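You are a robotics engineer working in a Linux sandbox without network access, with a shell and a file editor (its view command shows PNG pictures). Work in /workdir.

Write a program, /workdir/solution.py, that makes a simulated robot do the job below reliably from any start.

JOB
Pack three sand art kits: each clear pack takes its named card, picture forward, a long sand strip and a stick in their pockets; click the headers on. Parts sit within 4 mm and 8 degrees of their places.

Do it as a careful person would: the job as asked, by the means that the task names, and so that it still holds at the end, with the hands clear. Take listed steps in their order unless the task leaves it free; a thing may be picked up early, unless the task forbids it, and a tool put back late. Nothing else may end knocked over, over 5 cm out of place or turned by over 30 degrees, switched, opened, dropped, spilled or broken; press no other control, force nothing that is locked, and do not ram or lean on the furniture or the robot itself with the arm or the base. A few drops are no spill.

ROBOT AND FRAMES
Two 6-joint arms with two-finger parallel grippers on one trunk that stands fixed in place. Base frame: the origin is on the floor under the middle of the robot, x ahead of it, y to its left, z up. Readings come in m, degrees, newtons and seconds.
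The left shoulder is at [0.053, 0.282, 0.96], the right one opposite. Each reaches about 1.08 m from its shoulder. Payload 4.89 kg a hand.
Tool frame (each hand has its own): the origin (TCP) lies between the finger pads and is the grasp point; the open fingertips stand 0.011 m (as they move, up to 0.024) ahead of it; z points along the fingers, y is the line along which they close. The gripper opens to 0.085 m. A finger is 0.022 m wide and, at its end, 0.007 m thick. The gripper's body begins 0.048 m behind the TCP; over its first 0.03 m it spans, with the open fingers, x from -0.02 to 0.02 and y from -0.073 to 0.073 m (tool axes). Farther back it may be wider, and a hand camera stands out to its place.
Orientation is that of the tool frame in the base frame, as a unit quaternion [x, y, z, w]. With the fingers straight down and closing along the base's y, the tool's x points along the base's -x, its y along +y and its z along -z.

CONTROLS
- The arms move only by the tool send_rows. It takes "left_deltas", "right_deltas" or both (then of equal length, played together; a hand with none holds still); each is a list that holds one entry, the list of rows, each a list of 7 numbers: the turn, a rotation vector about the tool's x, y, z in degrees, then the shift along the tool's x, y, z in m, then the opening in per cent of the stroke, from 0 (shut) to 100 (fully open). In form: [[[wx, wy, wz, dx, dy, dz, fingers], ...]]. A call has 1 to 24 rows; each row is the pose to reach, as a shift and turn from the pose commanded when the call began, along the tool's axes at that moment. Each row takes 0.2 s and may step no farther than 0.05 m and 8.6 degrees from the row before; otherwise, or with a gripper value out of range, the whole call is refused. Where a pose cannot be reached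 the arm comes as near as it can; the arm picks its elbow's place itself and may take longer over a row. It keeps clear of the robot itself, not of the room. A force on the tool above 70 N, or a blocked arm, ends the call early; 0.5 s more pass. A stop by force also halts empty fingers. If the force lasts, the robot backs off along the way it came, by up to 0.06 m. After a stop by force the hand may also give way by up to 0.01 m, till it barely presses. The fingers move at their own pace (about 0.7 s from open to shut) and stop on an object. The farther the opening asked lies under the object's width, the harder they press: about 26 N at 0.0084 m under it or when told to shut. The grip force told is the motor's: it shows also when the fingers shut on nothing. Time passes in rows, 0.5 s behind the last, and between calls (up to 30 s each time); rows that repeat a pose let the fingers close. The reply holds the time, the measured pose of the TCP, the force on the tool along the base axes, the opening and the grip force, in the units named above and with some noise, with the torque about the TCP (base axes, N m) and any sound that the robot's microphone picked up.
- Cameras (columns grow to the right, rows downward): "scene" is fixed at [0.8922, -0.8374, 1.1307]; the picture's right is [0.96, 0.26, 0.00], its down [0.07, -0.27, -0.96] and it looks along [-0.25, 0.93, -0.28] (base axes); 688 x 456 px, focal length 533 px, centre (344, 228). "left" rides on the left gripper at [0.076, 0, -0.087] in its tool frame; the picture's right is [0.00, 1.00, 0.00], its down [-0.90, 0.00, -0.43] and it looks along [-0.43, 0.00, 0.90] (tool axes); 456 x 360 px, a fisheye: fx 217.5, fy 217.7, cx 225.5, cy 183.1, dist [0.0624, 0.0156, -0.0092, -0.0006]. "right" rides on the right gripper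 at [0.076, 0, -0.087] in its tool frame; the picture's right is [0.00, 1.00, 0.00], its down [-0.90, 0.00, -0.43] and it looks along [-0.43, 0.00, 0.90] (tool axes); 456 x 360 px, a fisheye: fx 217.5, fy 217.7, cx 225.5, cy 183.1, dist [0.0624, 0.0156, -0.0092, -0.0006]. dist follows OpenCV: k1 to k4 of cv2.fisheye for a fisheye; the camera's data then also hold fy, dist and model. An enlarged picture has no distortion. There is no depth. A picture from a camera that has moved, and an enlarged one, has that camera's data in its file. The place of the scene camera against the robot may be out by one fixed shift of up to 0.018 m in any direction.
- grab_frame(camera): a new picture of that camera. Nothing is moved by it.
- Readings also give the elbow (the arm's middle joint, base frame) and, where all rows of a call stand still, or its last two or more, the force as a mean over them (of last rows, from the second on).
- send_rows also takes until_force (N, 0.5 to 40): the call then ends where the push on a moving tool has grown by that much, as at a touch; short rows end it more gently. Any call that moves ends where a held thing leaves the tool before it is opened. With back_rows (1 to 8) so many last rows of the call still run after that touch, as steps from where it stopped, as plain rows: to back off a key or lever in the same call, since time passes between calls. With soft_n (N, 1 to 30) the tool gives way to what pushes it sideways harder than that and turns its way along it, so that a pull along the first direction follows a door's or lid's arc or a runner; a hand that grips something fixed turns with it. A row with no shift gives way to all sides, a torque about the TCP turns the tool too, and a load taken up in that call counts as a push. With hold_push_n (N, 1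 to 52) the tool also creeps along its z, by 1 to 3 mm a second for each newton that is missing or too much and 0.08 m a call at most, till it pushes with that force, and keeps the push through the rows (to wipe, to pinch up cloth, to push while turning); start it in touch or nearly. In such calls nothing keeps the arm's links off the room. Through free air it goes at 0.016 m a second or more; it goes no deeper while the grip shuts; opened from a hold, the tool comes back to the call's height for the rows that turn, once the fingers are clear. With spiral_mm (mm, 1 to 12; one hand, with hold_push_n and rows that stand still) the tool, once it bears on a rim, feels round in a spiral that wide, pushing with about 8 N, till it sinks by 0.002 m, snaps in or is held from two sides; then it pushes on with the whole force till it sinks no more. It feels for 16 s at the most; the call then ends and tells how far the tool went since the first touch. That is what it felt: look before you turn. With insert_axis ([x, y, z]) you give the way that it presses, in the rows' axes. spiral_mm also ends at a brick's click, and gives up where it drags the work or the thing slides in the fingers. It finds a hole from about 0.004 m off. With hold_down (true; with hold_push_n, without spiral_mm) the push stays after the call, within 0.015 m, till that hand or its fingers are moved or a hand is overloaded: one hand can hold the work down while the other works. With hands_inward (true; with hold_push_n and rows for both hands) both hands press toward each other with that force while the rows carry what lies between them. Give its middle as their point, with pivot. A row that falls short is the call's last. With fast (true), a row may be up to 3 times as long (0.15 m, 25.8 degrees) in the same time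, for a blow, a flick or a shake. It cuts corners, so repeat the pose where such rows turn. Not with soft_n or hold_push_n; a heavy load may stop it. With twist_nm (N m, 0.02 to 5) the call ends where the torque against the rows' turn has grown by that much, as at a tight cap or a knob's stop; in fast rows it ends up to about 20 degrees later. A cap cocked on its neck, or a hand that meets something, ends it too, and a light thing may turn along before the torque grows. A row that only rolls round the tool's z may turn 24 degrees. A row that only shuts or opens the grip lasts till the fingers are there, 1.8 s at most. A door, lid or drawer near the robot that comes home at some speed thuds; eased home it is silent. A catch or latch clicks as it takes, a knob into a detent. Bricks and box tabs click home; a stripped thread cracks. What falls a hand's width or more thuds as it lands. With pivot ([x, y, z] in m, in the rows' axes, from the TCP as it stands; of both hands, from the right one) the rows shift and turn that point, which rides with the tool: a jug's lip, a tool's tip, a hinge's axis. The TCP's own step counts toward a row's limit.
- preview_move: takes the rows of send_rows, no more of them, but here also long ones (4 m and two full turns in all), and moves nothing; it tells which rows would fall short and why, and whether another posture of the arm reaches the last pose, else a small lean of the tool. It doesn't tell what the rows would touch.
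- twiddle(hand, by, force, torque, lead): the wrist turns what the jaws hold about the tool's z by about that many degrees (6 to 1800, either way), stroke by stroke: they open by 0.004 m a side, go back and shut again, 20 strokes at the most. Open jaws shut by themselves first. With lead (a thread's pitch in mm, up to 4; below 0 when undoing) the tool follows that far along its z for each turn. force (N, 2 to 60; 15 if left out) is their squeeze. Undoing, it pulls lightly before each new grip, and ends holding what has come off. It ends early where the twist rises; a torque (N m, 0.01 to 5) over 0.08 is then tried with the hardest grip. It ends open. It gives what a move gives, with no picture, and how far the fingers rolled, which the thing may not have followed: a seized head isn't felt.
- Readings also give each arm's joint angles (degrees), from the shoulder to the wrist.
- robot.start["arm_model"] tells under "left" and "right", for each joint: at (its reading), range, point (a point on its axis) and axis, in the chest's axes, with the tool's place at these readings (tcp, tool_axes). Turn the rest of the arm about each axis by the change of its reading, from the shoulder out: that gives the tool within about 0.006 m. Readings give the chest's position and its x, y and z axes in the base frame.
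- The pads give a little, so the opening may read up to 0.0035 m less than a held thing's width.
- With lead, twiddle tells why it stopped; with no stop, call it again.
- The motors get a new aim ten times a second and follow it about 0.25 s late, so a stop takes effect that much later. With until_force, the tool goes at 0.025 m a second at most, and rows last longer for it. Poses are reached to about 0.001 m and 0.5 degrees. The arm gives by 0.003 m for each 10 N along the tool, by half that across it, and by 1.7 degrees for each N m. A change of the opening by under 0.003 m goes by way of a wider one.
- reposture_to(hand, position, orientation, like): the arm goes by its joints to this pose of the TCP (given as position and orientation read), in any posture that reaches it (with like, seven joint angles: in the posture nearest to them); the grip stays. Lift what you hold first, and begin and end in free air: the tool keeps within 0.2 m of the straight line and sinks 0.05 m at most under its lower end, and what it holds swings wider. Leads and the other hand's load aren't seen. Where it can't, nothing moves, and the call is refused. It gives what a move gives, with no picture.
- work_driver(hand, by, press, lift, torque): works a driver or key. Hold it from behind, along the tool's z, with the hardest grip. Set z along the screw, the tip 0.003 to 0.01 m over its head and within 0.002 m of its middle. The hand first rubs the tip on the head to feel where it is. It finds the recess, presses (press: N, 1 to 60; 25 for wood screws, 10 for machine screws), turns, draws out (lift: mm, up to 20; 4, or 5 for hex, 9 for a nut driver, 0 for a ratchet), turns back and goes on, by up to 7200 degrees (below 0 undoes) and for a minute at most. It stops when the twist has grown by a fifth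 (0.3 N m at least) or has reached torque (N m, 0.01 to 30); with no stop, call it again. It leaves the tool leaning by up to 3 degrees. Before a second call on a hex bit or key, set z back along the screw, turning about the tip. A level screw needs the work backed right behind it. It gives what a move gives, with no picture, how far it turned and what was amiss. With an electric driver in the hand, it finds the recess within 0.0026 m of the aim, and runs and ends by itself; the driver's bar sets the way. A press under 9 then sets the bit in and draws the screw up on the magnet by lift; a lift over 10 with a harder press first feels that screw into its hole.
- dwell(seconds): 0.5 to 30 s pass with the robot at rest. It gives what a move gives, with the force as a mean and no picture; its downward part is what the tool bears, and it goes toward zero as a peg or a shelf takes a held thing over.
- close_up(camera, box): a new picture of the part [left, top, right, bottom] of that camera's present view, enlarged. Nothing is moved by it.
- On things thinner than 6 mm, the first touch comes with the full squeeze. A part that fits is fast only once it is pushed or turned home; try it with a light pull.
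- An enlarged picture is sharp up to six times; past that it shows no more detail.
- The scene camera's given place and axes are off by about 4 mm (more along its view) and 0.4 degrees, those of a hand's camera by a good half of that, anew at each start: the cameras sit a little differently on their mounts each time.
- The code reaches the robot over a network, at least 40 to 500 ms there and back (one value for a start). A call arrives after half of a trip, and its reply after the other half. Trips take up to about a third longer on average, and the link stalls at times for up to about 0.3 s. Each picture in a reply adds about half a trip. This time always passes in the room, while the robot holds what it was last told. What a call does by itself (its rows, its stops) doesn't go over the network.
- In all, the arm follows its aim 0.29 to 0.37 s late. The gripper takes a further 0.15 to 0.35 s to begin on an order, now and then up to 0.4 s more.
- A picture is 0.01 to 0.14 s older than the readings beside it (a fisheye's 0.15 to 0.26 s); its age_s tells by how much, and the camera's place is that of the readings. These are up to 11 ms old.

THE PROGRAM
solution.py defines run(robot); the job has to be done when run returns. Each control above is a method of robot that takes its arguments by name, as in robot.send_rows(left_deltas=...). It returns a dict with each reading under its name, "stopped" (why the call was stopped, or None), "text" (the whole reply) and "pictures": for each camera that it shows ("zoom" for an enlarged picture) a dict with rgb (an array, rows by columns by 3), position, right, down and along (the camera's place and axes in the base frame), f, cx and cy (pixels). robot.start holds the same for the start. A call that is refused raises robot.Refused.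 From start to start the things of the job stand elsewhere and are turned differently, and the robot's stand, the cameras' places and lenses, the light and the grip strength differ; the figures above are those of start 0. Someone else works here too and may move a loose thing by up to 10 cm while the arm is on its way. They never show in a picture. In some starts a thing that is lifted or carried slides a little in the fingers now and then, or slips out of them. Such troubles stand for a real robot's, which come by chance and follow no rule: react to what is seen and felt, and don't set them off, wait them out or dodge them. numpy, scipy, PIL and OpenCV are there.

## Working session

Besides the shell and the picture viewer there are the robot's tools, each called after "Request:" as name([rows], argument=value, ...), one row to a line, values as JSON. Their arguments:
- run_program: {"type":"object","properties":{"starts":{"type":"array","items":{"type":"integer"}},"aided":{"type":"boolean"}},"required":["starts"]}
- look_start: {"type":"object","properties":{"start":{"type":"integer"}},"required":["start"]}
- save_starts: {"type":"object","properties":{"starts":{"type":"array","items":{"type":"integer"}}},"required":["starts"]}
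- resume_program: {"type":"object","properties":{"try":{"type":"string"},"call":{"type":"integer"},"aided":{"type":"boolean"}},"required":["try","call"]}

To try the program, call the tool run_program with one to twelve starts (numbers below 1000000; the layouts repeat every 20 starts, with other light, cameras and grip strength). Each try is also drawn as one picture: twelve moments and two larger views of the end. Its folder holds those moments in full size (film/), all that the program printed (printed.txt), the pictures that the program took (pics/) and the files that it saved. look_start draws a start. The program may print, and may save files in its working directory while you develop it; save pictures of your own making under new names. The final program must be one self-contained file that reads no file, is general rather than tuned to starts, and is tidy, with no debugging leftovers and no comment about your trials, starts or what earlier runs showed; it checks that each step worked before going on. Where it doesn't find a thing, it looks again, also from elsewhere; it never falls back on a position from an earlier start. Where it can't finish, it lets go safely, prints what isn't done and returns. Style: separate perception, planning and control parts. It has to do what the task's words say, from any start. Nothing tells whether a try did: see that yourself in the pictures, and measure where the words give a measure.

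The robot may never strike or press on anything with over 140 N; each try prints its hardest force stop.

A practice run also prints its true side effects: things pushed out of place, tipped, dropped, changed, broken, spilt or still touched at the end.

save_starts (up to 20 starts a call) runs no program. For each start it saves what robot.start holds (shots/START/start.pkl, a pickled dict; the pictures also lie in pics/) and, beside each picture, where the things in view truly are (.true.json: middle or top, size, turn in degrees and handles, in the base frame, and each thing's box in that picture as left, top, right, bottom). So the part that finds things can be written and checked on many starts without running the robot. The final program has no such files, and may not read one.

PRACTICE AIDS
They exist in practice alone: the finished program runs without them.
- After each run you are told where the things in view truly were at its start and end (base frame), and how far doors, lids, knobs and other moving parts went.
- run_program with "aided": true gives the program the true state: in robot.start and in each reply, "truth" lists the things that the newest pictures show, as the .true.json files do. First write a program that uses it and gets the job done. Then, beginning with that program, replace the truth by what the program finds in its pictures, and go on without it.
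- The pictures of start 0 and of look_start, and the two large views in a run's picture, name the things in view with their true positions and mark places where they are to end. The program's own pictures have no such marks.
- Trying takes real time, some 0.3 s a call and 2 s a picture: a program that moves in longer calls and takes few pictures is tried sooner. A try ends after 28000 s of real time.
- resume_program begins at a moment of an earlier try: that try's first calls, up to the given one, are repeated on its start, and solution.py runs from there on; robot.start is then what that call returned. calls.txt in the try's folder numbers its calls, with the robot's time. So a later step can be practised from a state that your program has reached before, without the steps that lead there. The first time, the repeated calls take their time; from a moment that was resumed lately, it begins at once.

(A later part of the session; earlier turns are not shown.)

```bash
cd /workdir; cat dev/src/2_planning.py
```

```text
# ======================================================================================
# Planning
# ======================================================================================


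def heading(tool):
    """How far a hand is turned about the vertical from DOWN."""
    _, _, z, w = Rotation.from_matrix(tool.R @ DOWN.R.T).as_quat(canonical=True)
    return np.degrees(2 * np.arctan2(z, w))


def glide(start, goal, shift, turn):
    """Even steps from start to goal, turning the way that does not wind up the wrist."""
    a, b = heading(start), heading(goal)
    swing = place(yaw=-a).R @ start.R
    change = turn_of(swing.T @ place(yaw=-b).R @ goal.R)
    count = max(np.linalg.norm(goal.p - start.p) / shift, (abs(b - a) + np.linalg.norm(change)) / turn, 1)
    return [Pose(start.p + t * (goal.p - start.p),
                 place(yaw=a + t * (b - a)).R @ swing @ Rotation.from_rotvec(t * change, degrees=True).as_matrix())
            for t in np.linspace(0, 1, int(np.ceil(count)) + 1)[1:]]


def viewpoint(target, distance, elevation, azimuth):
    """The hand pose whose camera looks at the target from that far, that high and along that heading."""
    frame = Pose(target, place(pitch=elevation, yaw=azimuth).R)
    return frame @ Pose((-distance, 0, 0), [[0, 0, 1], [1, 0, 0], [0, 1, 0]]) @ MOUNT.inv()


def overviews(sign):
    """Hand poses for a wide look over the counter, the usual one first."""
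    return [viewpoint((x, sign * y, 760), *how, sign * azimuth) for x, y, how, azimuth in (
        (950, 230, (630, 44), 0), (860, 100, (440, 68), -45), (860, 420, (480, 60), 10), (800, -80, (440, 66), -50))]


def parking(sign):
    return viewpoint((830, 400 * sign, 760), 540, 52, 0)


def shoulder(sign):
    return np.array((60, 420 * sign, 960))


def posture(tool, sign):
    """For a hand pose: the bearing of the arm's plane, and the two joints that link the forearm to the hand."""
    wrist = tool.back(242).p
    x, y, _ = wrist - shoulder(sign)
    bearing = np.degrees(np.arctan2(y, x) + sign * np.arcsin(127 / np.hypot(x, y)))
    ahead, aside, _ = place(yaw=bearing).R.T
    link = unit(np.cross(tool.R[:, 2], aside))
    joint = wrist - 100 * link * np.sign(link @ ahead)
    return bearing, joint, joint + 127 * sign * aside


def within_reach(tool, sign):
    """Whether an arm can hold its hand there with some stretch and some wrist turn to spare."""
    bearing, _, forearm_end = posture(tool, sign)
    return np.linalg.norm(forearm_end - shoulder(sign)) < 800 and abs(bearing - heading(tool)) < 160


# The nearly shut hand as balls in its own frame: x, y, z, radius.
HAND = np.array([(x, s * y, z, r) for s in (1, -1) for x, y, z, r in (
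    (7, 9, 20, 4), (-7, 9, 20, 4), (5, 11, 11, 7), (-5, 11, 11, 7), (0, 13, 0, 12), (0, 17, -20, 14),
    (0, 33, -42, 18), (0, 42, -62, 21), (0, 15, -80, 36), (0, 0, -115, 44), (0, 0, -160, 48), (0, 0, -205, 52),
    (0, 0, -245, 62), (50, 0, -108, 24), (78, 8, -96, 22))])


def clearance(balls, obstacles):
    """The least gap between balls (x, y, z, radius) and obstacles (pose, box)."""
    gaps = []
    for pose, corners in obstacles:
        local = pose.inv() @ balls[:, :3]
        gaps.append(np.min(np.linalg.norm(local - np.clip(local, *corners), axis=1) - balls[:, 3]))
    return min(gaps, default=np.inf)


def hand_balls(tools, opening=11):
    x, y, z, radius = HAND.T
    moving = ramp(z, -75, -20)
    centres = np.c_[x, y + np.sign(y) * moving * (opening - 11) / 2, z - moving * (FINGER_REACH - finger_reach(opening))]
    return np.concatenate([np.c_[tool @ centres, radius] for tool in tools])


def arm_balls(tool, sign):
    return np.array([(*joint, 65) for joint in posture(tool, sign)[1:]])


def gap_between(balls, others):
    return np.min(np.linalg.norm(balls[:, None, :3] - others[:, :3], axis=-1) - balls[:, 3:] - others[:, 3])


def lies_within(kind, part, pose, corners, margin):
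    """Whether the middle stretch of a part's axis is inside a box, give or take the margin."""
    points = part @ lattice(0, 0, np.array((0.3, 0.7)) * kind.height)
    return all(clearance(np.r_[point, 0][None], [(pose, corners)]) < margin for point in points)


def search_spots(stand, origin):
    """Places on the counter whose surroundings together cover the work area, the nearest to the origin first."""
    spots = stand @ lattice((-60, 100, 250), np.arange(-600, 500, 150), -STAND_HEIGHT)
    return sorted(spots, key=lambda spot: np.linalg.norm((spot - origin)[:2] * (1.5, 1)))


def vantage_points(target, sign, blockers):
    """Three hand poses, far apart, from which the camera has the clearest look down at the target."""
    def view_of(tool):
        eye, ring = (tool @ MOUNT).p, target + lattice((-15, 15), (-15, 15), 8)
        return np.sum(~np.any([pierces(pose.inv() @ eye, pose.inv() @ ring, corners, 1) for pose, corners in blockers], axis=0))

    def spread(tool):
        return min(np.linalg.norm((tool @ MOUNT).p - (other @ MOUNT).p) for other in chosen) - 0.5 * abs(heading(tool))

    tools = [viewpoint(target, 340, elevation, azimuth)
             for elevation in (80, 62, 48) for azimuth in sorted(range(-120, 121, 20), key=abs)]
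    tools = sorted((tool for tool in tools if within_reach(tool, sign)), key=view_of, reverse=True)
    tools = [tool for tool in tools if view_of(tool) >= view_of(tools[:3][-1])]
    chosen = tools[:1]
    while len(chosen) < min(3, len(tools)):
        chosen.append(max(tools, key=spread))
    return sorted(chosen, key=heading)


def pocket_pose(pack, kind, index, height, across=0.0, along=0.0):
    """The pose of a part that stands in line with its pocket, its foot that high over the rim."""
    return pack @ place(kind.pocket[0] + across, kind.pocket[1] + PACK_OFFSETS[index] + along, height)


def waiting_pose(pack, kind, index):
    """Where a part is held to be measured: over the rim's front, so that the back boards show behind it."""
    return pocket_pose(pack, kind, index, 25, -13 - kind.pocket[0])


def front_viewpoint(pack, index, distance=225, elevation=0):
    return viewpoint(pack @ (0, PACK_OFFSETS[index], -7), distance, elevation, pack.coords()[5])


def pushing_pose(pack, kind, index, tool):
    """Where a shut hand, turned as it is, has its lower fingertip corner on the top of a part that is home."""
    top = pocket_pose(pack, kind, index, max(kind.pocket[2] + kind.height, 0)).p
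    corners = lattice((-11, 11), 0, FINGER_REACH) @ tool.R.T
    return Pose(top - corners[np.argmin(corners[:, 2])], tool.R)


def with_lean(pack, stand):
    """The pack's pose with the lean that goes with the place of its rim."""
    coords = (stand.inv() @ pack).coords()
    rocked = np.degrees((coords[0] - PACK_IN_STAND.p[0]) / PACK_ROCK_RADIUS)
    coords[4] = np.clip(PACK_IN_STAND.coords()[4] + rocked, -2, 2)
    return stand @ place(*coords)


@dataclass
class Pick:
    hold: Pose          # the hand in the part's frame
    grasp: Pose
    hover: Pose
    way: tuple          # hand poses up to the height at which the part is carried
    width: float        # of the part between the pads
    opening: float      # of the fingers before they shut
    cost: float = 0

    def moved(self, change):
        return replace(self, grasp=change @ self.grasp, hover=change @ self.hover, way=tuple(change @ tool for tool in self.way))


def top_hold(kind, sign, tilt, offset, bite):
    """The hand in the frame of a part that it holds by the top, tilted towards its own arm."""
    return place(0, offset, kind.height - bite, roll=-sign * tilt) @ place(yaw=-90 * sign) @ DOWN.back(FINGER_REACH)


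def grasp_choices(kind):
    """Ways to take a part, the plainest first: cost, flip, tilt in the pads' plane, offset, bite, lean, retreat."""
    ranges = (0,) if kind is CARD else (0, 180), range(0, 41, 5), (0,), (kind.bite,), (0,), (0, 50)
    if kind is HEADER:
        ranges = (0, 180), range(-25, 46, 5), (0, 14, -14, 26, -26, 33, -33), (kind.bite, 13), (0, 15, -15), (0, 50, 100)
    return sorted((abs(tilt - 5) + 1.5 * abs(offset) + 2 * (kind.bite - bite) + 4 * abs(lean) + 0.2 * retreat,
                   flip, tilt, offset, bite, lean, retreat)
                  for flip, tilt, offset, bite, lean, retreat in itertools.product(*ranges))


def plan_pick(kind, part, sign, goals, carry_height, obstacles):
    """The simplest grasp that takes a part from where it waits and can hold it at the goals; None if none."""
    opening = 13 if kind is HEADER else kind.thickness + 22
    if abs(part.coords()[4]) < 6:
        part = part @ place(z=10, pitch=-part.coords()[4]) @ place(z=-10)     # upright in its slot
    for cost, flip, tilt, offset, bite, lean, retreat in grasp_choices(kind):
        hold, tips = top_hold(kind, sign, tilt, offset, bite), place(0, offset, kind.height - bite)
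        grasp = part @ place(yaw=flip) @ tips @ place(pitch=lean) @ tips.inv() @ hold
        if clearance(hand_balls([grasp], opening), obstacles) < 2:
            continue
        lift = grasp.raised(50)
        homeward = unit((shoulder(sign) - grasp.p) * (1, 1, 0))
        top = Pose(grasp.p + retreat * homeward, grasp.R).raised(carry_height - part.p[2])
        if not all(within_reach(tool, sign) for tool in (grasp, lift, top, *(goal @ hold for goal in goals))):
            continue
        tools = glide(grasp, lift, 13, 5) + glide(lift, top, 25, 5)
        feet = [(*foot, 10) for tool in tools[3:] for foot in tool @ hold.inv() @ lattice(0, (-36, 0, 36), 12) if kind is HEADER]
        if clearance(np.array([*hand_balls(tools), *feet]), obstacles) > 2:
            return Pick(hold, grasp, grasp.raised(bite + 20), (lift, top), kind.thickness, opening, cost)
    return None


def pinch_choices(kind):
    """Places to pinch a fallen part that leave its top free: cost, fingertips in the part's frame, width, opening."""
    if kind is HEADER:
        return [(0, place(yaw=side) @ place(-2, y, 5, pitch=90) @ place(yaw=90), 10, 22) for side in (0, 180) for y in (32, -32)]
    heights, across = {CARD: ((59, 45, 73, 30, 88), ((0, 77, STROKE), (180, 77, STROKE))),
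                       STRIP: ((22, 12, 32), ((0, 23, 35), (180, 23, 35), (90, 6, 20), (270, 6, 20))),
                       STICK: ((35, 48, 22, 10), ((0, 3, 12), (180, 3, 12)))}[kind]
    return [(4 * rank, place(z=z, yaw=side) @ place(pitch=90), width, opening)
            for rank, z in enumerate(heights) for side, width, opening in across]


def plan_pinches(kind, part, sign, carry_height, obstacles):
    """Every way in which a hand can pinch a fallen part."""
    poses = [part] + [part @ place(z=kind.height, roll=180)] * (kind is STICK)
    for pose, (cost, tips, width, opening), tilt, flip in itertools.product(
            poses, pinch_choices(kind), (0, 10, -10, 20, -20, 30, -30), (0, 180)):
        hold = (tips @ place(pitch=tilt) @ place(yaw=flip)).back(finger_reach(opening))
        grasp = pose @ hold
        slope = np.degrees(np.arccos(np.clip(-grasp.R[2, 2], -1, 1)))
        hover = grasp.back(30)
        top = Pose((*hover.p[:2], carry_height), hover.R)
        if slope > 75 or width > STROKE / 2 and abs(grasp.R[2, 1]) > 0.1:     # one finger would miss a card's lower edge
            continue
        if not all(within_reach(tool, sign) for tool in (grasp, hover, top)):
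            continue
        hand = hand_balls([grasp.back(5 + 0.2 * abs(tilt))] + glide(hover, top, 25, 5), opening)
        if clearance(np.r_[hand, arm_balls(grasp, sign)], obstacles) > 0:
            cost += abs(tilt) + 0.3 * slope + 0.03 * abs(heading(grasp))
            yield Pick(hold, grasp, hover, (hover, top), width, opening, cost)


def laid_down(kind, part, counter):
    """The pose of a part once it has come to rest on the counter just where it is."""
    flat = place(*part @ kind.middle, pitch=kind.rest, yaw=np.degrees(np.arctan2(-part.R[0, 1], part.R[1, 1]))) @ Pose(-kind.middle)
    return flat.raised(counter - (flat @ kind.points(2))[:, 2].min())


def sliding_holds(kind, part, azimuth):
    """Poses of a shut hand that can slide a part along a heading: behind a stick if possible, or else on top."""
    middle, body = part @ kind.middle, part @ kind.points(9)
    top = body[np.linalg.norm((body - middle)[:, :2], axis=1) < 10, 2].max()
    for ahead, lean, turn in itertools.product((-6, 4) if kind is STICK else (4,), (0, 7, 14, 22, 30), (0, 180, 90, -90)):
        leading_edge = place(*middle[:2], top, yaw=azimuth) @ place(x=ahead, pitch=lean)
        yield leading_edge @ place(x=-7 if turn % 180 else -11, yaw=turn) @ DOWN.back(FINGER_REACH)


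def plan_slide(kind, part, sign, stand, carry_height, obstacles):
    """How a hand best slides a hemmed-in part to where it can be pinched: merit, touch and shift; None if no way."""
    body, counter = kind.points(7), stand.p[2] - STAND_HEIGHT
    things = [(pose, corners) for pose, corners in obstacles if corners is not COUNTER]
    cores = [(pose, corners + [[3], [-3]]) for pose, corners in things if np.ptp(corners, axis=0).min() > 6]

    def gap(pose, others):
        return clearance(np.c_[pose @ body, np.zeros(len(body))], others)

    def is_free(tool):
        return within_reach(tool, sign) and clearance(np.r_[hand_balls([tool.raised(3)], 0), arm_balls(tool, sign)], things) > 1

    def merit(pose):
        pinches = itertools.islice(plan_pinches(kind, pose, sign, carry_height, obstacles), 16)
        return len(list(pinches)) + 0.1 * min(gap(pose, things), 60)

    plans = []
    for azimuth in stand.coords()[5] + np.arange(0, 360, 30):
        step = place(yaw=azimuth) @ (5, 0, 0)
        tool = next((tool for tool in sliding_holds(kind, part, azimuth)
                     if is_free(tool) and all(is_free(tool.back(30).raised(h)) for h in range(0, 201, 40))), None)
        for count in range(1, 23 if tool else 0):
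            moved = Pose(count * step) @ part
            outward = (stand.inv() @ moved @ kind.middle)[0] < min(LEDGE, (stand.inv() @ part @ kind.middle)[0])
            if outward or gap(moved, cores) == 0 or not is_free(Pose(count * step) @ tool):
                break
            if count > 2 and gap(laid_down(kind, moved, counter), things) > 3:
                plans.append((count, tool, step, laid_down(kind, moved, counter)))
    rated = [(merit(goal) - 0.15 * count, tool, count * step) for count, tool, step, goal in plans]
    if not rated:
        return None
    worth, tool, shift = max(rated, key=lambda plan: plan[0])
    hover = tool.back(30)
    return worth, Pick(Pose(), tool, hover, (hover, Pose((*hover.p[:2], carry_height), hover.R)), 0, 0), shift


def showing_poses(spot, sign, azimuth):
    """A hand that holds a card up at the spot, and the other hand looking at the card's far side."""
    return place(*spot, pitch=-70, yaw=-sign * azimuth) @ DOWN, viewpoint(spot, 270, 12, 90 * sign)


def plan_handover(kind, spot, pinch, sign, goals):
    """The pose in which one hand offers a pinched part, and how the other hand takes it by its top; None if none."""
    opening = kind.thickness + (18 if kind is HEADER else 34)
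    offsets = (14, -14) if kind is HEADER else (0,)
    facing = place(yaw=-np.degrees(np.arctan2(pinch.hold.R[1, 2], pinch.hold.R[0, 2]))) @ Pose(-kind.middle)
    for tilt, lean, azimuth, flip, offset in itertools.product(
            range(5, 41, 5), (20, 0, 35), (90, 70, 50, 110, 130), (0,) if kind is CARD else (0, 180), offsets):
        hold = top_hold(kind, -sign, tilt, offset, kind.bite)
        part = place(*spot, pitch=-lean) @ place(pitch=45, yaw=-sign * azimuth) @ facing
        offer, grasp = part @ pinch.hold, part @ place(yaw=flip) @ hold
        way = (grasp.back(130), goals[0].raised(50) @ hold)
        if (within_reach(offer, sign) and max(offer.R[2, 2], grasp.R[2, 2]) < -0.3
                and all(within_reach(tool, -sign) for tool in (grasp, *way, *(goal @ hold for goal in goals)))
                and gap_between(hand_balls([offer], pinch.opening), hand_balls([grasp], opening)) > 5):
            return offer, Pick(hold, grasp, grasp.back(45), way, kind.thickness, opening)
    return None
```

```bash
cd /workdir; sed -n 1,340p dev/src/3_control.py
```

```text
# ======================================================================================
# Control
# ======================================================================================


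class Stuck(Exception):
    """A step cannot be finished."""


class Dropped(Exception):
    """The part is no longer between the fingers."""

    def __init__(self, where):
        self.where = where      # about where it left them


class Arm:
    """One arm with its gripper and its camera."""

    ROW_SHIFT, ROW_TURN, ROWS = 40.0, 7.0, 22

    def __init__(self, robot, side):
        self.robot, self.side = robot, side
        self.sign = 1 if side == 'left' else -1
        self.opening = STROKE
        self.mount, self.balance = MOUNT, np.ones(3)
        self.snapped = False
        self.read(robot.start)

    def read(self, reply):
        turn = Rotation.from_quat(reply[self.side + '_orientation']).as_matrix()
        self.pose = Pose(np.array(reply[self.side + '_position']) * 1000, turn)
        self.width = reply[self.side + '_gripper_width'] * 1000
        self.force = np.array(reply[self.side + '_wrist_force'])
        self.stopped = reply['stopped']
        self.snapped |= 'snap' in reply['text']

    def send(self, steps, openings=None, **options):
        """Play poses that are given in the hand's own frame."""
        rows = [[*map(float, turn_of(step.R)), *map(float, step.p / 1000), 100 * opening / STROKE]
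                for step, opening in zip(steps, openings or itertools.repeat(self.opening))]
        self.read(self.robot.send_rows(**{self.side + '_deltas': [rows]}, **options))

    def move(self, *goals, pace=ROW_SHIFT):
        """Go through the goals in straight lines. Tells whether the last one was reached."""
        path = []
        for start, goal in zip((self.pose,) + goals, goals):
            path += glide(start, goal, pace, self.ROW_TURN) + [goal]
        while path:
            rows, path = path[:self.ROWS], path[self.ROWS:]
            self.send([self.pose.inv() @ row for row in rows + rows[-1:]])
            if self.stopped or not near(self.pose, rows[-1], 7, 1.4):
                return False
        return True

    def settle(self, goal, tip):
        """Creep up on a pose until a point that rides with the hand is in place.

        The joints move in small jumps, so each further try is content with a little less.
        """
        if not near(self.pose, goal, 4, 1.5) and not self.move(goal, pace=10):
            return
        for tolerance in np.linspace(0.3, 0.8, 7):
            miss = (self.pose @ tip).p - (goal @ tip).p
            if np.all(np.abs(miss) < (tolerance, tolerance, 1.0)) and near(self.pose, goal, 2.5, 0.4):
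                return
            self.send([place(*(0.8 * (self.pose.inv() @ goal).coords()))] * 2)
            if self.stopped:
                return

    def press(self, shift, force, pace):
        """Move straight by the shift, but stop at a touch. Tells whether the way was free."""
        count = int(np.clip(np.ceil(np.linalg.norm(shift) / pace), 1, self.ROWS))
        self.send([Pose(self.pose.R.T @ shift * k / count) for k in range(1, count + 1)], until_force=force)
        return not self.stopped

    def grip(self, opening):
        self.opening = opening
        self.send([Pose()] * 2)

    def scrape_shut(self, opening):
        """Close the fingers while their tips bear on what lies under the part."""
        self.send([Pose()] * 10, [self.opening] * 6 + [opening] * 4, hold_push_n=5)
        self.opening = opening

    def wipe(self, shift):
        """Move sideways by the shift while the fingertips bear lightly on what is under them."""
        count = int(np.clip(np.linalg.norm(shift) / 2.5, 4, self.ROWS))
        self.send([Pose(self.pose.R.T @ shift * max(k, 0) / count) for k in range(-1, count + 1)], hold_push_n=4)

    def take(self, pick, beyond=0, slack=3, pace=6):
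        """From the hover go in as far as the grasp, or beyond it up to a touch, and grip. Tells whether the part is held."""
        free = self.press(pick.grasp.back(-beyond).p - self.pose.p, force=5, pace=pace)
        if not free and (pick.grasp.inv() @ self.pose.p)[2] < -slack:
            return False
        shut = self.grip if free or not beyond else self.scrape_shut
        shut(pick.width - 4 if pick.width > STROKE / 2 else 0)       # a card's edges take only a light grip
        if self.holds(pick.width):
            return True
        self.grip(pick.opening)
        return False

    def holds(self, width):
        """Whether a thing of that width is between the shut fingers."""
        reading, least, most = self.width, max(0.5 * width, width - 2.8), width + 2.5
        if not least + 0.4 < reading < most:
            reading = np.median([self.wait() for _ in range(3)])
        return least < reading < most

    def wait(self):
        self.read(self.robot.dwell(seconds=0.5))
        return self.width

    def view(self, picture):
        axes = np.c_[picture['right'], picture['down'], picture['along']]
        tool = Pose(self.pose.p, Rotation.from_matrix(axes @ MOUNT.R.T).as_matrix())
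        return View(picture, tool, self.mount, self.balance)

    def look(self):
        return self.view(self.robot.grab_frame(camera=self.side)['pictures'][self.side])

    def look_at(self, points):
        """An enlarged picture that takes in the points."""
        lens = View(self.robot.start['pictures'][self.side], self.pose, self.mount, self.balance)
        return self.view(self.robot.close_up(camera=self.side, box=lens.square_around(points))['pictures']['zoom'])


class Packer:
    """The job, step by step. One hand carries a part while the other watches the pack from the front."""

    NUDGES = ((0, 0), (0, 0), (-1, 0), (1, 0), (0, 1.2), (0, -1.2), (-2, 0), (1.6, 0))

    def __init__(self, robot):
        self.left, self.right = Arm(robot, 'left'), Arm(robot, 'right')
        self.stand = self.pack = self.names = None
        self.waiting = {kind: {} for kind in KINDS}     # the parts last seen standing: {name or number: pose}
        self.block = None       # the block that holds strips and sticks
        self.rails = []         # the rails of the card rack
        self.done = set()       # (kind, index of the pack)
        self.load = {}          # arm -> the pick of the part that it holds
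        self.lost_at = {}       # kind -> about where such a part last went astray
        self.vain = dict.fromkeys(KINDS, 0)     # searches that found nothing
        self.pinched = []       # where pinches have been tried

    # ---------------------------------------------------------------------- getting about

    def travel(self, arm, goal):
        """Go to a pose by a way that passes over everything on the counter."""
        if near(arm.pose, goal, 4, 1):
            return True
        height = self.stand.p[2] + 185 if self.stand else 0
        corners = [pose.raised(height - pose.p[2]) for pose in (arm.pose, goal) if pose.p[2] < height - 10]
        return arm.move(*corners, goal)

    def park(self, arm):
        arm.opening = STROKE
        self.travel(arm, parking(arm.sign))

    def other(self, arm):
        return self.left if arm is self.right else self.right

    def carrier(self, kind):
        return self.left if kind is CARD else self.right

    def missing(self, kind):
        """The packs that are ready for a part of this kind; a header goes only on a pack that is full."""
        first = KINDS[:-1] if kind is HEADER else ()
        return [i for i in range(3) if (kind, i) not in self.done and all((other, i) in self.done for other in first)]

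    # ---------------------------------------------------------------------- looking

    def find_stand(self):
        """Find the stand, read its labels and check both cameras against their own fingers."""
        arms = self.left, self.right
        for turn in range(len(overviews(1))):
            views = []
            for arm in arms:
                self.travel(arm, overviews(arm.sign)[turn])
                if turn == 0:
                    arm.balance = white_balance(arm.look())
                views.append(arm.look())
                self.park(arm)
            for rough in spot_stand(views)[:2]:
                sights = [self.inspect_stand(arm, rough) for arm in arms]
                if all(sights) and sights[0][1] == sights[1][1]:
                    self.stand = place(*np.mean([stand.coords() for stand, _ in sights], axis=0))
                    self.pack, self.names = self.stand @ PACK_IN_STAND, sights[0][1]
                    return
        raise Stuck('the stand with its three labels was not found')

    def inspect_stand(self, arm, rough):
        sight = None
        tools = [viewpoint(rough @ (-20, 0, 0), 340, elevation, rough.coords()[5]) for elevation in (55, 68, 42)]
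        for tool in (tool for tool in tools if within_reach(tool, arm.sign)):
            self.travel(arm, tool)
            mount = camera_mount(arm.look_at(arm.pose @ lattice((-14, 14), (-56, 56), (-28, 14))), arm.width)
            arm.mount = mount or arm.mount
            view = arm.look_at(rough @ lattice((-35, 0), (-150, 150), (-25, 0)))
            stand = measure_stand(view, rough)
            names = stand and name_prints([label_ink(view, stand, y) for y in PACK_OFFSETS], LABEL_PRINTS)
            sight = (stand, names) if names else sight
            if mount and names:
                break
        self.park(arm)
        return sight

    def survey(self, arm, kind, turn):
        """Look for the waiting parts of a kind; each turn looks from somewhere else."""
        count = 3 - sum(k is kind for k, _ in self.done)
        arm.opening = STROKE
        if kind is STICK and self.block and turn % 2 == 0:
            return self.inspect_rack(arm, kind, self.block @ (0, -30, 0), turn, count)
        self.travel(arm, overviews(arm.sign)[turn % 4])
        view = arm.look()
        roughs = spot_parts([view], kind, self.stand)
        roughs = [rough for rough in roughs if in_sight(view, rough @ lattice(0, 0, 20), self.fixtures())]
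        if kind is HEADER:
            found = []
            for rough in roughs[:count + 2]:
                header = len(found) < count and self.inspect_header(arm, rough)
                if header and all(np.linalg.norm(header.p - other.p) > 15 for other in found):
                    found.append(header)
            return dict(enumerate(found))
        if not roughs:
            return {}
        group = [rough.p for rough in roughs[:count] if np.linalg.norm(rough.p - roughs[0].p) < 250]
        return self.inspect_rack(arm, kind, np.mean(group, axis=0), turn, count)

    def inspect_header(self, arm, rough):
        view = arm.look_at(rough @ lattice((-35, 35), (-70, 70), (0, 50)))
        return measure_header(view, rough, self.fixtures() + [(arm.pose, corners) for corners in finger_boxes(arm.width)])

    def inspect_rack(self, arm, kind, centre, turn, count):
        """Measure the cards, strips or sticks that stand about the centre from two sides."""
        distance, elevation, azimuths, half = (330, 28, (15, 45), 135) if kind is CARD else (280, 25, (-35, 30), 100)
        target = centre + (0, 0, 0.6 * kind.height)
        views = []
        for azimuth in azimuths:
            self.travel(arm, viewpoint(target, distance, elevation + 4 * (turn % 4), azimuth + self.stand.coords()[5]))
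            views.append(arm.look_at(target + lattice((-0.6 * half, 0.6 * half), (-0.8 * half, 0.8 * half), (-40, 40))))
        roughs = spot_parts(views, kind, self.stand, centre[:2], (150, 150), 1.5 if kind is STICK else 3)
        parts = measure_parts(views, kind, roughs)[:count]
        if kind is CARD:
            names = name_prints([unit(sum(card_ink(view, card) for view in views)) for card in parts], CARD_PRINTS)
            self.rails = self.rails or [place(*card.p, yaw=card.coords()[5]) for card in parts]
            return dict(zip(names or (), parts))
        if kind is STRIP and parts and count == 3:
            self.block = place(*np.mean([part.coords() for part in parts], axis=0))
        return dict(enumerate(parts))

    def look_for_strays(self, kind, spot, reach, doubt):
        """Look down at a spot from three sides. Gives the views and the parts that are there, but not in a pack."""
        arm = self.left if spot[1] > 0 else self.right
        self.park(self.other(arm))
        arm.opening, half, views = STROKE, reach + 0.45 * kind.height, []
        for tool in vantage_points(spot, arm.sign, self.fixtures()):
            self.travel(arm, tool)
            views.append(arm.look_at(spot + lattice((-half, half), (-half, half), (0, 0.5 * reach))))
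        places = [(self.pack, PACKS, 0.5), (self.stand, LABEL_MARGIN, 3)] + [(*thing, 2) for thing in self.headers_on()]
        return views, [rough for rough in (spot_fallen(views, kind, spot, reach, doubt, self.stand.p[2] - STAND_HEIGHT) if len(views) > 1 else ())
                       if not any(lies_within(kind, rough, *where) for where in places)]

    def search(self, kind):
        """Search the counter for a part that is not where such parts stand. Gives its pose, or None."""
        for spot in search_spots(self.stand, self.lost_at.get(kind, self.stand.p)):
            for glimpse in self.look_for_strays(kind, spot, 85, 0.18)[1][:2]:
                views, roughs = self.look_for_strays(kind, glimpse @ kind.middle, 30, 0)
                part = roughs and measure_fallen(views, kind, roughs[0])
                if part:
                    self.lost_at[kind] = part @ kind.middle
                    return part
        return None

    # ---------------------------------------------------------------------- fetching

    def headers_on(self):
        return [(pocket_pose(self.pack, k, i, k.pocket[2]), b) for k, i in self.done if k is HEADER for b in k.boxes]

    def fixtures(self):
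        """The stand, the packs with the headers that are on, the block and the rails, each as pose and box."""
        things = [(self.stand, STAND), (self.pack, PACKS)] + ([(self.block, BLOCK)] if self.block else [])
        return things + self.headers_on() + [(rail, RAIL) for rail in self.rails]

    def obstacles(self, taken=None):
        """What a hand has to keep clear of, but for the header that it takes."""
        headers = [(pose, b) for pose in self.waiting[HEADER].values() if pose is not taken for b in HEADER.boxes]
        return [(self.stand, COUNTER)] + self.fixtures() + headers

    def goals(self, kind, index):
        return waiting_pose(self.pack, kind, index), pocket_pose(self.pack, kind, index, 0)

    def choose(self, kind, index):
        """The waiting part that suits the pack best, with the way to pick it."""
        sign, height = self.carrier(kind).sign, self.pack.p[2] + (50 if self.headers_on() else 25)
        picks = [(key, pick) for key, part in self.waiting[kind].items() if kind is not CARD or key == self.names[index]
                 if (pick := plan_pick(kind, part, sign, self.goals(kind, index), height, self.obstacles(part)))]
        return min(picks, key=lambda item: item[1].cost + item[1].grasp.p[0] / 100, default=(None, None))

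    def hover(self, arm, pick):
        arm.opening = pick.opening
        return self.travel(arm, pick.way[-1]) and arm.move(*pick.way[-2::-1], pick.hover)

    def fetch(self, arm, kind, key, pick):
        """Grasp a waiting part. Gives the pick as it was made, or None if the hand stayed empty."""
        expected = found = self.waiting[kind].pop(key)
        if not self.hover(arm, pick):
            return None
        if kind is HEADER:      # headers stand loose: see from close by that this one is still there
            found = self.inspect_header(arm, expected)
        if found and near(found, expected, 6, 4):
            pick = pick.moved(found @ expected.inv())
            if (found is expected or arm.move(pick.hover)) and arm.take(pick):
                return pick
        elif found:
            self.waiting[kind][key] = found
        if key not in self.waiting[kind]:
            self.waiting[kind] = {}
        arm.move(pick.way[0], pace=15)
        self.travel(arm, pick.way[-1])
        return None

    # ---------------------------------------------------------------------- inserting

    def check_hold(self, arm, behind=0):
        if not arm.holds(self.load[arm].width):
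            del self.load[arm]
            raise Dropped(arm.pose.p + behind)

    def carry(self, arm, *goals, **options):
        """Move with a part in hand and see that it is still there. Tells whether the goal was reached."""
        start = arm.pose.p
        arrived = arm.move(*goals, **options)
        self.check_hold(arm, unit(start - arm.pose.p) * min(140, np.linalg.norm(start - arm.pose.p)))
        return arrived

    def sight_along(self, arm, kind, index, held):
        """The part's pose in the hand as the watching hand sees it against the rim, or None."""
        watcher = self.other(arm)
```

```bash
cd /workdir; sed -n 340,660p dev/src/3_control.py
```

```text
        watcher = self.other(arm)
        view = watcher.look_at(self.pack @ (lattice(0, (-62, 62), (-32, 88)) + (0, PACK_OFFSETS[index], 0)))
        rim = measure_rim(view, self.pack)
        part = rim and measure_along(view, kind, rim @ self.pack.inv() @ arm.pose @ held)
        return part and arm.pose.inv() @ self.pack @ rim.inv() @ part

    def line_up(self, arm, kind, index, held, nudge):
        """Measure pack and part and bring the part's foot just over its pocket. Gives its pose in the hand, or None."""
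        self.carry(arm, waiting_pose(self.pack, kind, index) @ held.inv())
        self.travel(self.other(arm), front_viewpoint(self.pack, index))
        edge = self.pack @ lattice(9, PACK_OFFSETS[index] + arm.sign * np.array((95, -45)), 0)
        above = arm.look_at(np.r_[edge, arm.pose @ held @ lattice((-20, 20), 0, (0, 0.5 * kind.height))])
        pack = measure_pack(above, self.pack)
        if not pack:
            return None
        self.pack = with_lean(pack, self.stand)
        held = self.sight_along(arm, kind, index, held)
        if not held:
            return None
        held = above.tool.inv() @ measure_across(above, kind, above.tool @ held)
        goal = pocket_pose(self.pack, kind, index, 3, *nudge)
        for _ in range(3):
            arm.settle(goal @ held.inv(), held)
            self.check_hold(arm)
            held = self.sight_along(arm, kind, index, held)
            if not held:
                return None
            _, along, height, roll, _, _ = (goal.inv() @ arm.pose @ held).coords()
            if abs(along) < 0.7 and abs(height) < 1.5 and abs(roll) < 0.8:
                break
        return held

    def depth(self, arm, held):
        return -(self.pack.inv() @ arm.pose @ held).p[2]

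    def sink(self, arm, held, depth, force, pace):
        """Lower the part along the pack until its foot is that deep or it meets that force. Gives the depth."""
        arm.press(self.pack.R @ (0, 0, self.depth(arm, held) - depth), force, pace)
        self.check_hold(arm)
        return self.depth(arm, held)

    def enter(self, arm, kind, held):
        """Lower a lined-up part as far as the fingers can take it. Tells whether it went in."""
        if kind is HEADER:
            depth = self.sink(arm, held, 11, force=8, pace=1.5)
            if depth > 3 and not arm.snapped:
                depth = self.sink(arm, held, 16, force=18, pace=1.0)
            return arm.snapped or depth > 8
        fingertips = (held.inv() @ lattice((-11, 11), 0, FINGER_REACH))[:, 2].min()
        return (self.sink(arm, held, 9, force=3, pace=1.5) > 4
                and self.sink(arm, held, fingertips - 4, force=6, pace=4) > fingertips - 12)

    def insert(self, arm, kind, index, held):
        """Put the held part into its pocket, or click the header on. Tells whether that worked."""
        for nudge in self.NUDGES:
            seen = self.line_up(arm, kind, index, held, nudge)
            if seen:
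                held = seen
                if self.enter(arm, kind, held):
                    return True
                self.carry(arm, self.risen(arm, self.depth(arm, held) + 10), pace=8)
        return False

    def risen(self, arm, height):
        return Pose(arm.pose.p + self.pack.R @ (0, 0, height), arm.pose.R)

    def let_go(self, arm):
        arm.grip(min(self.load.pop(arm).width + 12, STROKE))

    def put_back(self, arm):
        """Set the held part down where it came from."""
        pick = self.load[arm]
        self.park(self.other(arm))
        if arm.pose.p[2] > pick.way[0].p[2] + 10:
            self.travel(arm, pick.way[-1])
        for nudge in self.NUDGES:
            arm.move(Pose(pick.way[0].p + (*nudge, 0), pick.grasp.R), pace=15)
            arm.press(pick.grasp.p - pick.way[0].p, force=4, pace=3)
            if arm.pose.p[2] < pick.grasp.p[2] + 12:
                break
        self.let_go(arm)
        arm.move(pick.way[0], pace=15)

    def push_home(self, arm, kind, index):
        """Press a part that stands proud down with the shut fingertips."""
        arm.grip(0)
        above = arm.pose
        home = pushing_pose(self.pack, kind, index, above)
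        arm.move(Pose((*home.p[:2], above.p[2]), above.R))
        arm.press(home.p - arm.pose.p - (0, 0, 7 if kind is HEADER else 0), force=20 if kind is HEADER else 4, pace=2.5)
        arm.move(above, pace=15)

    def make_sure(self, arm, kind, index, let_go=True):
        """See whether a part sits right in a pack and note it; one that stands proud is pushed home."""
        seat, watcher = pocket_pose(self.pack, kind, index, kind.pocket[2]), self.other(arm)
        middle = (0, PACK_OFFSETS[index], 0)
        for elevation in (0, 12):
            self.travel(watcher, front_viewpoint(self.pack, index, elevation=elevation))
            front = watcher.look_at(self.pack @ (lattice(0, (-62, 62), (-105, 45)) + middle))
            above = arm.look_at(self.pack @ (lattice((-15, 15), (-48, 48), 0) + middle)) if kind is CARD else None
            proud = sticks_out(front, kind, seat) and not (kind is HEADER and (arm.snapped or elevation))
            if not proud and is_in_place(front, above, kind, seat):
                self.done.add((kind, index))
                return True
            if not (proud or let_go):
                break
            if elevation == 0:
                self.push_home(arm, kind, index)
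        return False

    def deliver(self, arm, kind, index, pick, way):
        """Take a grasped part along the way to its pack and leave it there."""
        self.load[arm], arm.snapped = pick, False
        try:
            for goal, pace in way:
                self.carry(arm, goal, pace=pace)
            if not self.insert(arm, kind, index, pick.hold.inv()):
                return self.put_back(arm)
        except Dropped as drop:
            self.lost_at[kind] = drop.where
            return self.after_drop(arm, kind, index, pick)
        self.let_go(arm)
        arm.move(self.risen(arm, 50), pace=15)
        if not self.make_sure(arm, kind, index):
            self.waiting[kind] = {}

    # ---------------------------------------------------------------------- recovering

    def after_drop(self, arm, kind, index, pick):
        """A part that slipped out over the packs may have gone into one of them: look."""
        self.waiting[kind] = {}
        foot = self.pack.inv() @ arm.pose @ pick.hold.inv().p
        if abs(foot[0]) < 60 and abs(foot[1]) < 150:
            arm.grip(pick.opening)
            arm.move(self.risen(arm, 50), pace=15)
            for candidate in self.missing(kind):
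                if kind is not CARD or candidate == index:
                    self.make_sure(arm, kind, candidate, let_go=False)

    def around_stray(self, kind):
        """What a hand has to keep clear of when it goes for a fallen part."""
        sticks_stand = self.block and len(self.missing(STICK)) > (kind is STICK)
        return self.obstacles() + ([(self.block, ROW_OF_STICKS)] if sticks_stand else [])

    def slide(self, kind, part):
        """Slide a fallen part to a freer place with the shut fingertips. Tells whether there was a way to try."""
        plans = {arm: plan for arm in (self.left, self.right)
                 if (plan := plan_slide(kind, part, arm.sign, self.stand, self.meeting_place()[2], self.around_stray(kind)))}
        if not plans:
            return False
        arm = max(plans, key=lambda arm: plans[arm][0] + 0.005 * arm.sign * part.p[1])
        _, touch, shift = plans[arm]
        self.park(self.other(arm))
        if self.hover(arm, touch):
            arm.settle(touch.hover, Pose())
            if not arm.press(touch.grasp.back(-12).p - arm.pose.p, force=3, pace=1.5) and near(arm.pose, touch.grasp, 15, 3):
                arm.wipe(shift)
                self.lost_at[kind] = self.lost_at[kind] + shift
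            arm.move(arm.pose.back(30), pace=10)
        return True

    def choose_pinch(self, kind, part):
        """The hand and the pinch that suit a fallen part best; a pinch that failed before comes last."""
        def cost(option):
            arm, pick = option
            repeats = sum(np.linalg.norm(pick.grasp.p - tried) < 8 for tried in self.pinched)
            return pick.cost + 30 * repeats - 0.02 * arm.sign * part.p[1]

        options = [(arm, pick) for arm in (self.left, self.right)
                   for pick in plan_pinches(kind, part, arm.sign, self.meeting_place()[2], self.around_stray(kind))]
        goals = self.goals(kind, self.missing(kind)[0])
        return next(((arm, pick) for arm, pick in sorted(options, key=cost)
                     if plan_handover(kind, self.meeting_place(), pick, arm.sign, goals)), (None, None))

    def meeting_place(self):
        return self.stand @ (35, 0, 240)

    def identify(self, arm, pinch):
        """Hold a pinched card up and read it. Gives its pack and the pinch in its true frame, or None."""
        watcher = self.other(arm)
        for azimuth in (55, 70, 40):
            showing, watching = showing_poses(self.meeting_place(), arm.sign, azimuth)
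            self.carry(arm, showing)
            self.travel(watcher, watching)
            card = arm.pose @ pinch.hold.inv()
            reading = read_card([hand.look_at(card @ lattice(0, (-48, 48), (-10, 128))) for hand in (arm, watcher)], card)
            self.park(watcher)
            if reading and self.names.index(reading[0]) in self.missing(CARD):
                return self.names.index(reading[0]), replace(pinch, hold=reading[1].inv() @ arm.pose)
        return None

    def hand_over(self, giver, kind, index, pinch):
        """Pass a pinched part to the other hand, which takes it by the top. Gives that hand's pick, or None."""
        taker = self.other(giver)
        plan = plan_handover(kind, self.meeting_place(), pinch, giver.sign, self.goals(kind, index))
        if not (plan and self.carry(giver, plan[0])):
            return None
        pick = plan[1].moved(giver.pose @ plan[0].inv())
        taker.opening = pick.opening
        for aside in (0, 5, -5):
            attempt = pick.moved(Pose(aside * pick.grasp.R[:, 1]))
            if taker.move(pick.way[0], attempt.hover) and taker.take(attempt, pace=3):
                self.load[taker] = pick
                self.let_go(giver)
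                giver.move(giver.pose.back(90), pace=20)
                self.park(giver)
                return pick
            taker.move(pick.way[0], pace=20)
            self.check_hold(giver)
        return None

    def pinch_up(self, arm, kind, pinch):
        """Lift a fallen part, pass it on and deliver it; if it cannot be passed on, lay it down again."""
        self.park(self.other(arm))
        self.pinched.append(pinch.grasp.p)
        if self.hover(arm, pinch):
            arm.settle(pinch.hover, Pose())
            if arm.take(pinch, beyond=1 if kind is HEADER else 7, slack=8, pace=1.5):
                self.load[arm] = pinch
        try:
            if arm in self.load:
                self.carry(arm, pinch.way[0], pace=6)
                self.carry(arm, pinch.way[1], pace=25)
                known = self.identify(arm, pinch) if kind is CARD else (self.missing(kind)[0], pinch)
                pick = known and self.hand_over(arm, kind, *known)
                if pick:
                    rest = Pose(pinch.grasp @ (0, 0, FINGER_REACH), self.stand.R) @ pick.hold
                    above = Pose((*rest.p[:2], pick.way[-1].p[2]), rest.R)
                    return self.deliver(self.other(arm), kind, known[0], replace(pick, grasp=rest, way=(above, above)),
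                                        [(pick.way[-1], 30)])
                self.put_back(arm)
            arm.move(*pinch.way, pace=20)
        except Dropped as drop:
            self.lost_at[kind] = drop.where
            self.park(self.other(arm))

    def recover(self, kind):
        """Look for a stray part and try once to pack it. Tells whether there was anything to try."""
        part = self.search(kind)
        if not part:
            self.vain[kind] += 1
            return False
        self.park(self.left)
        self.waiting[HEADER] = self.survey(self.right, HEADER, 0) if kind is not HEADER else {}
        if kind in (STRIP, HEADER) and part.R[2, 2] > 0.75:       # still nearly upright: it may be taken as usual
            self.waiting[kind] = {0: part}
            if self.pack_standing(kind, self.missing(kind)[0]):
                return True
            self.waiting[kind] = {}
        arm, pinch = self.choose_pinch(kind, part)
        tries = sum(np.linalg.norm((tried - part @ kind.middle)[:2]) < 45 for tried in self.pinched)
        if (not pinch or tries % 3 == 2) and self.slide(kind, part):
            self.pinched = []
            return True
        if pinch:
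            self.pinch_up(arm, kind, pinch)
        return bool(pinch)

    # ---------------------------------------------------------------------- the job

    def pack_standing(self, kind, index):
        """Try once to bring a waiting part into a pack. Tells whether there was one to try."""
        arm = self.carrier(kind)
        self.park(self.other(arm))
        key, planned = self.choose(kind, index)
        pick = planned and self.fetch(arm, kind, key, planned)
        if pick:
            self.deliver(arm, kind, index, pick, zip(pick.way, (10, Arm.ROW_SHIFT)))
        return bool(planned)

    def pack_part(self, kind, index, round_):
        """Bring a standing part into one pack; where it is missed or lost, look for it again."""
        looks = tries = 0
        while (kind, index) not in self.done and tries < 4:
            if self.pack_standing(kind, index):
                looks, tries = 0, tries + 1
            elif looks < 2:
                self.waiting[kind] = self.survey(self.carrier(kind), kind, looks * (round_ + 1))
                looks += 1
            else:
                return

    def work(self):
        """Cards, strips and sticks, then the headers. Later rounds go back to whatever is still missing."""
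        self.find_stand()
        for round_ in range(4):
            for kind in KINDS if round_ else KINDS[:-1]:
                for index in self.missing(kind):
                    self.pack_part(kind, index, round_)
                for _ in range(6):
                    if not (self.missing(kind) and self.vain[kind] < 2 and self.recover(kind)):
                        break

    def finish(self):
        """Put down what is still held, draw the hands back and tell what is not done."""
        for kind, index in itertools.product(KINDS, range(3)):
            if (kind, index) not in self.done:
                print(f'Not done: the {kind.name} of pack {index + 1} from the left.')
        for arm in list(self.load):
            self.put_back(arm)
        self.park(self.right)
        if self.pack:
            self.travel(self.left, front_viewpoint(self.pack, 1, distance=340, elevation=15))


def run(robot):
    packer = Packer(robot)
    try:
        packer.work()
    except (Stuck, robot.Refused) as trouble:
        print(f'Stopped: {trouble}')
    packer.finish()
```

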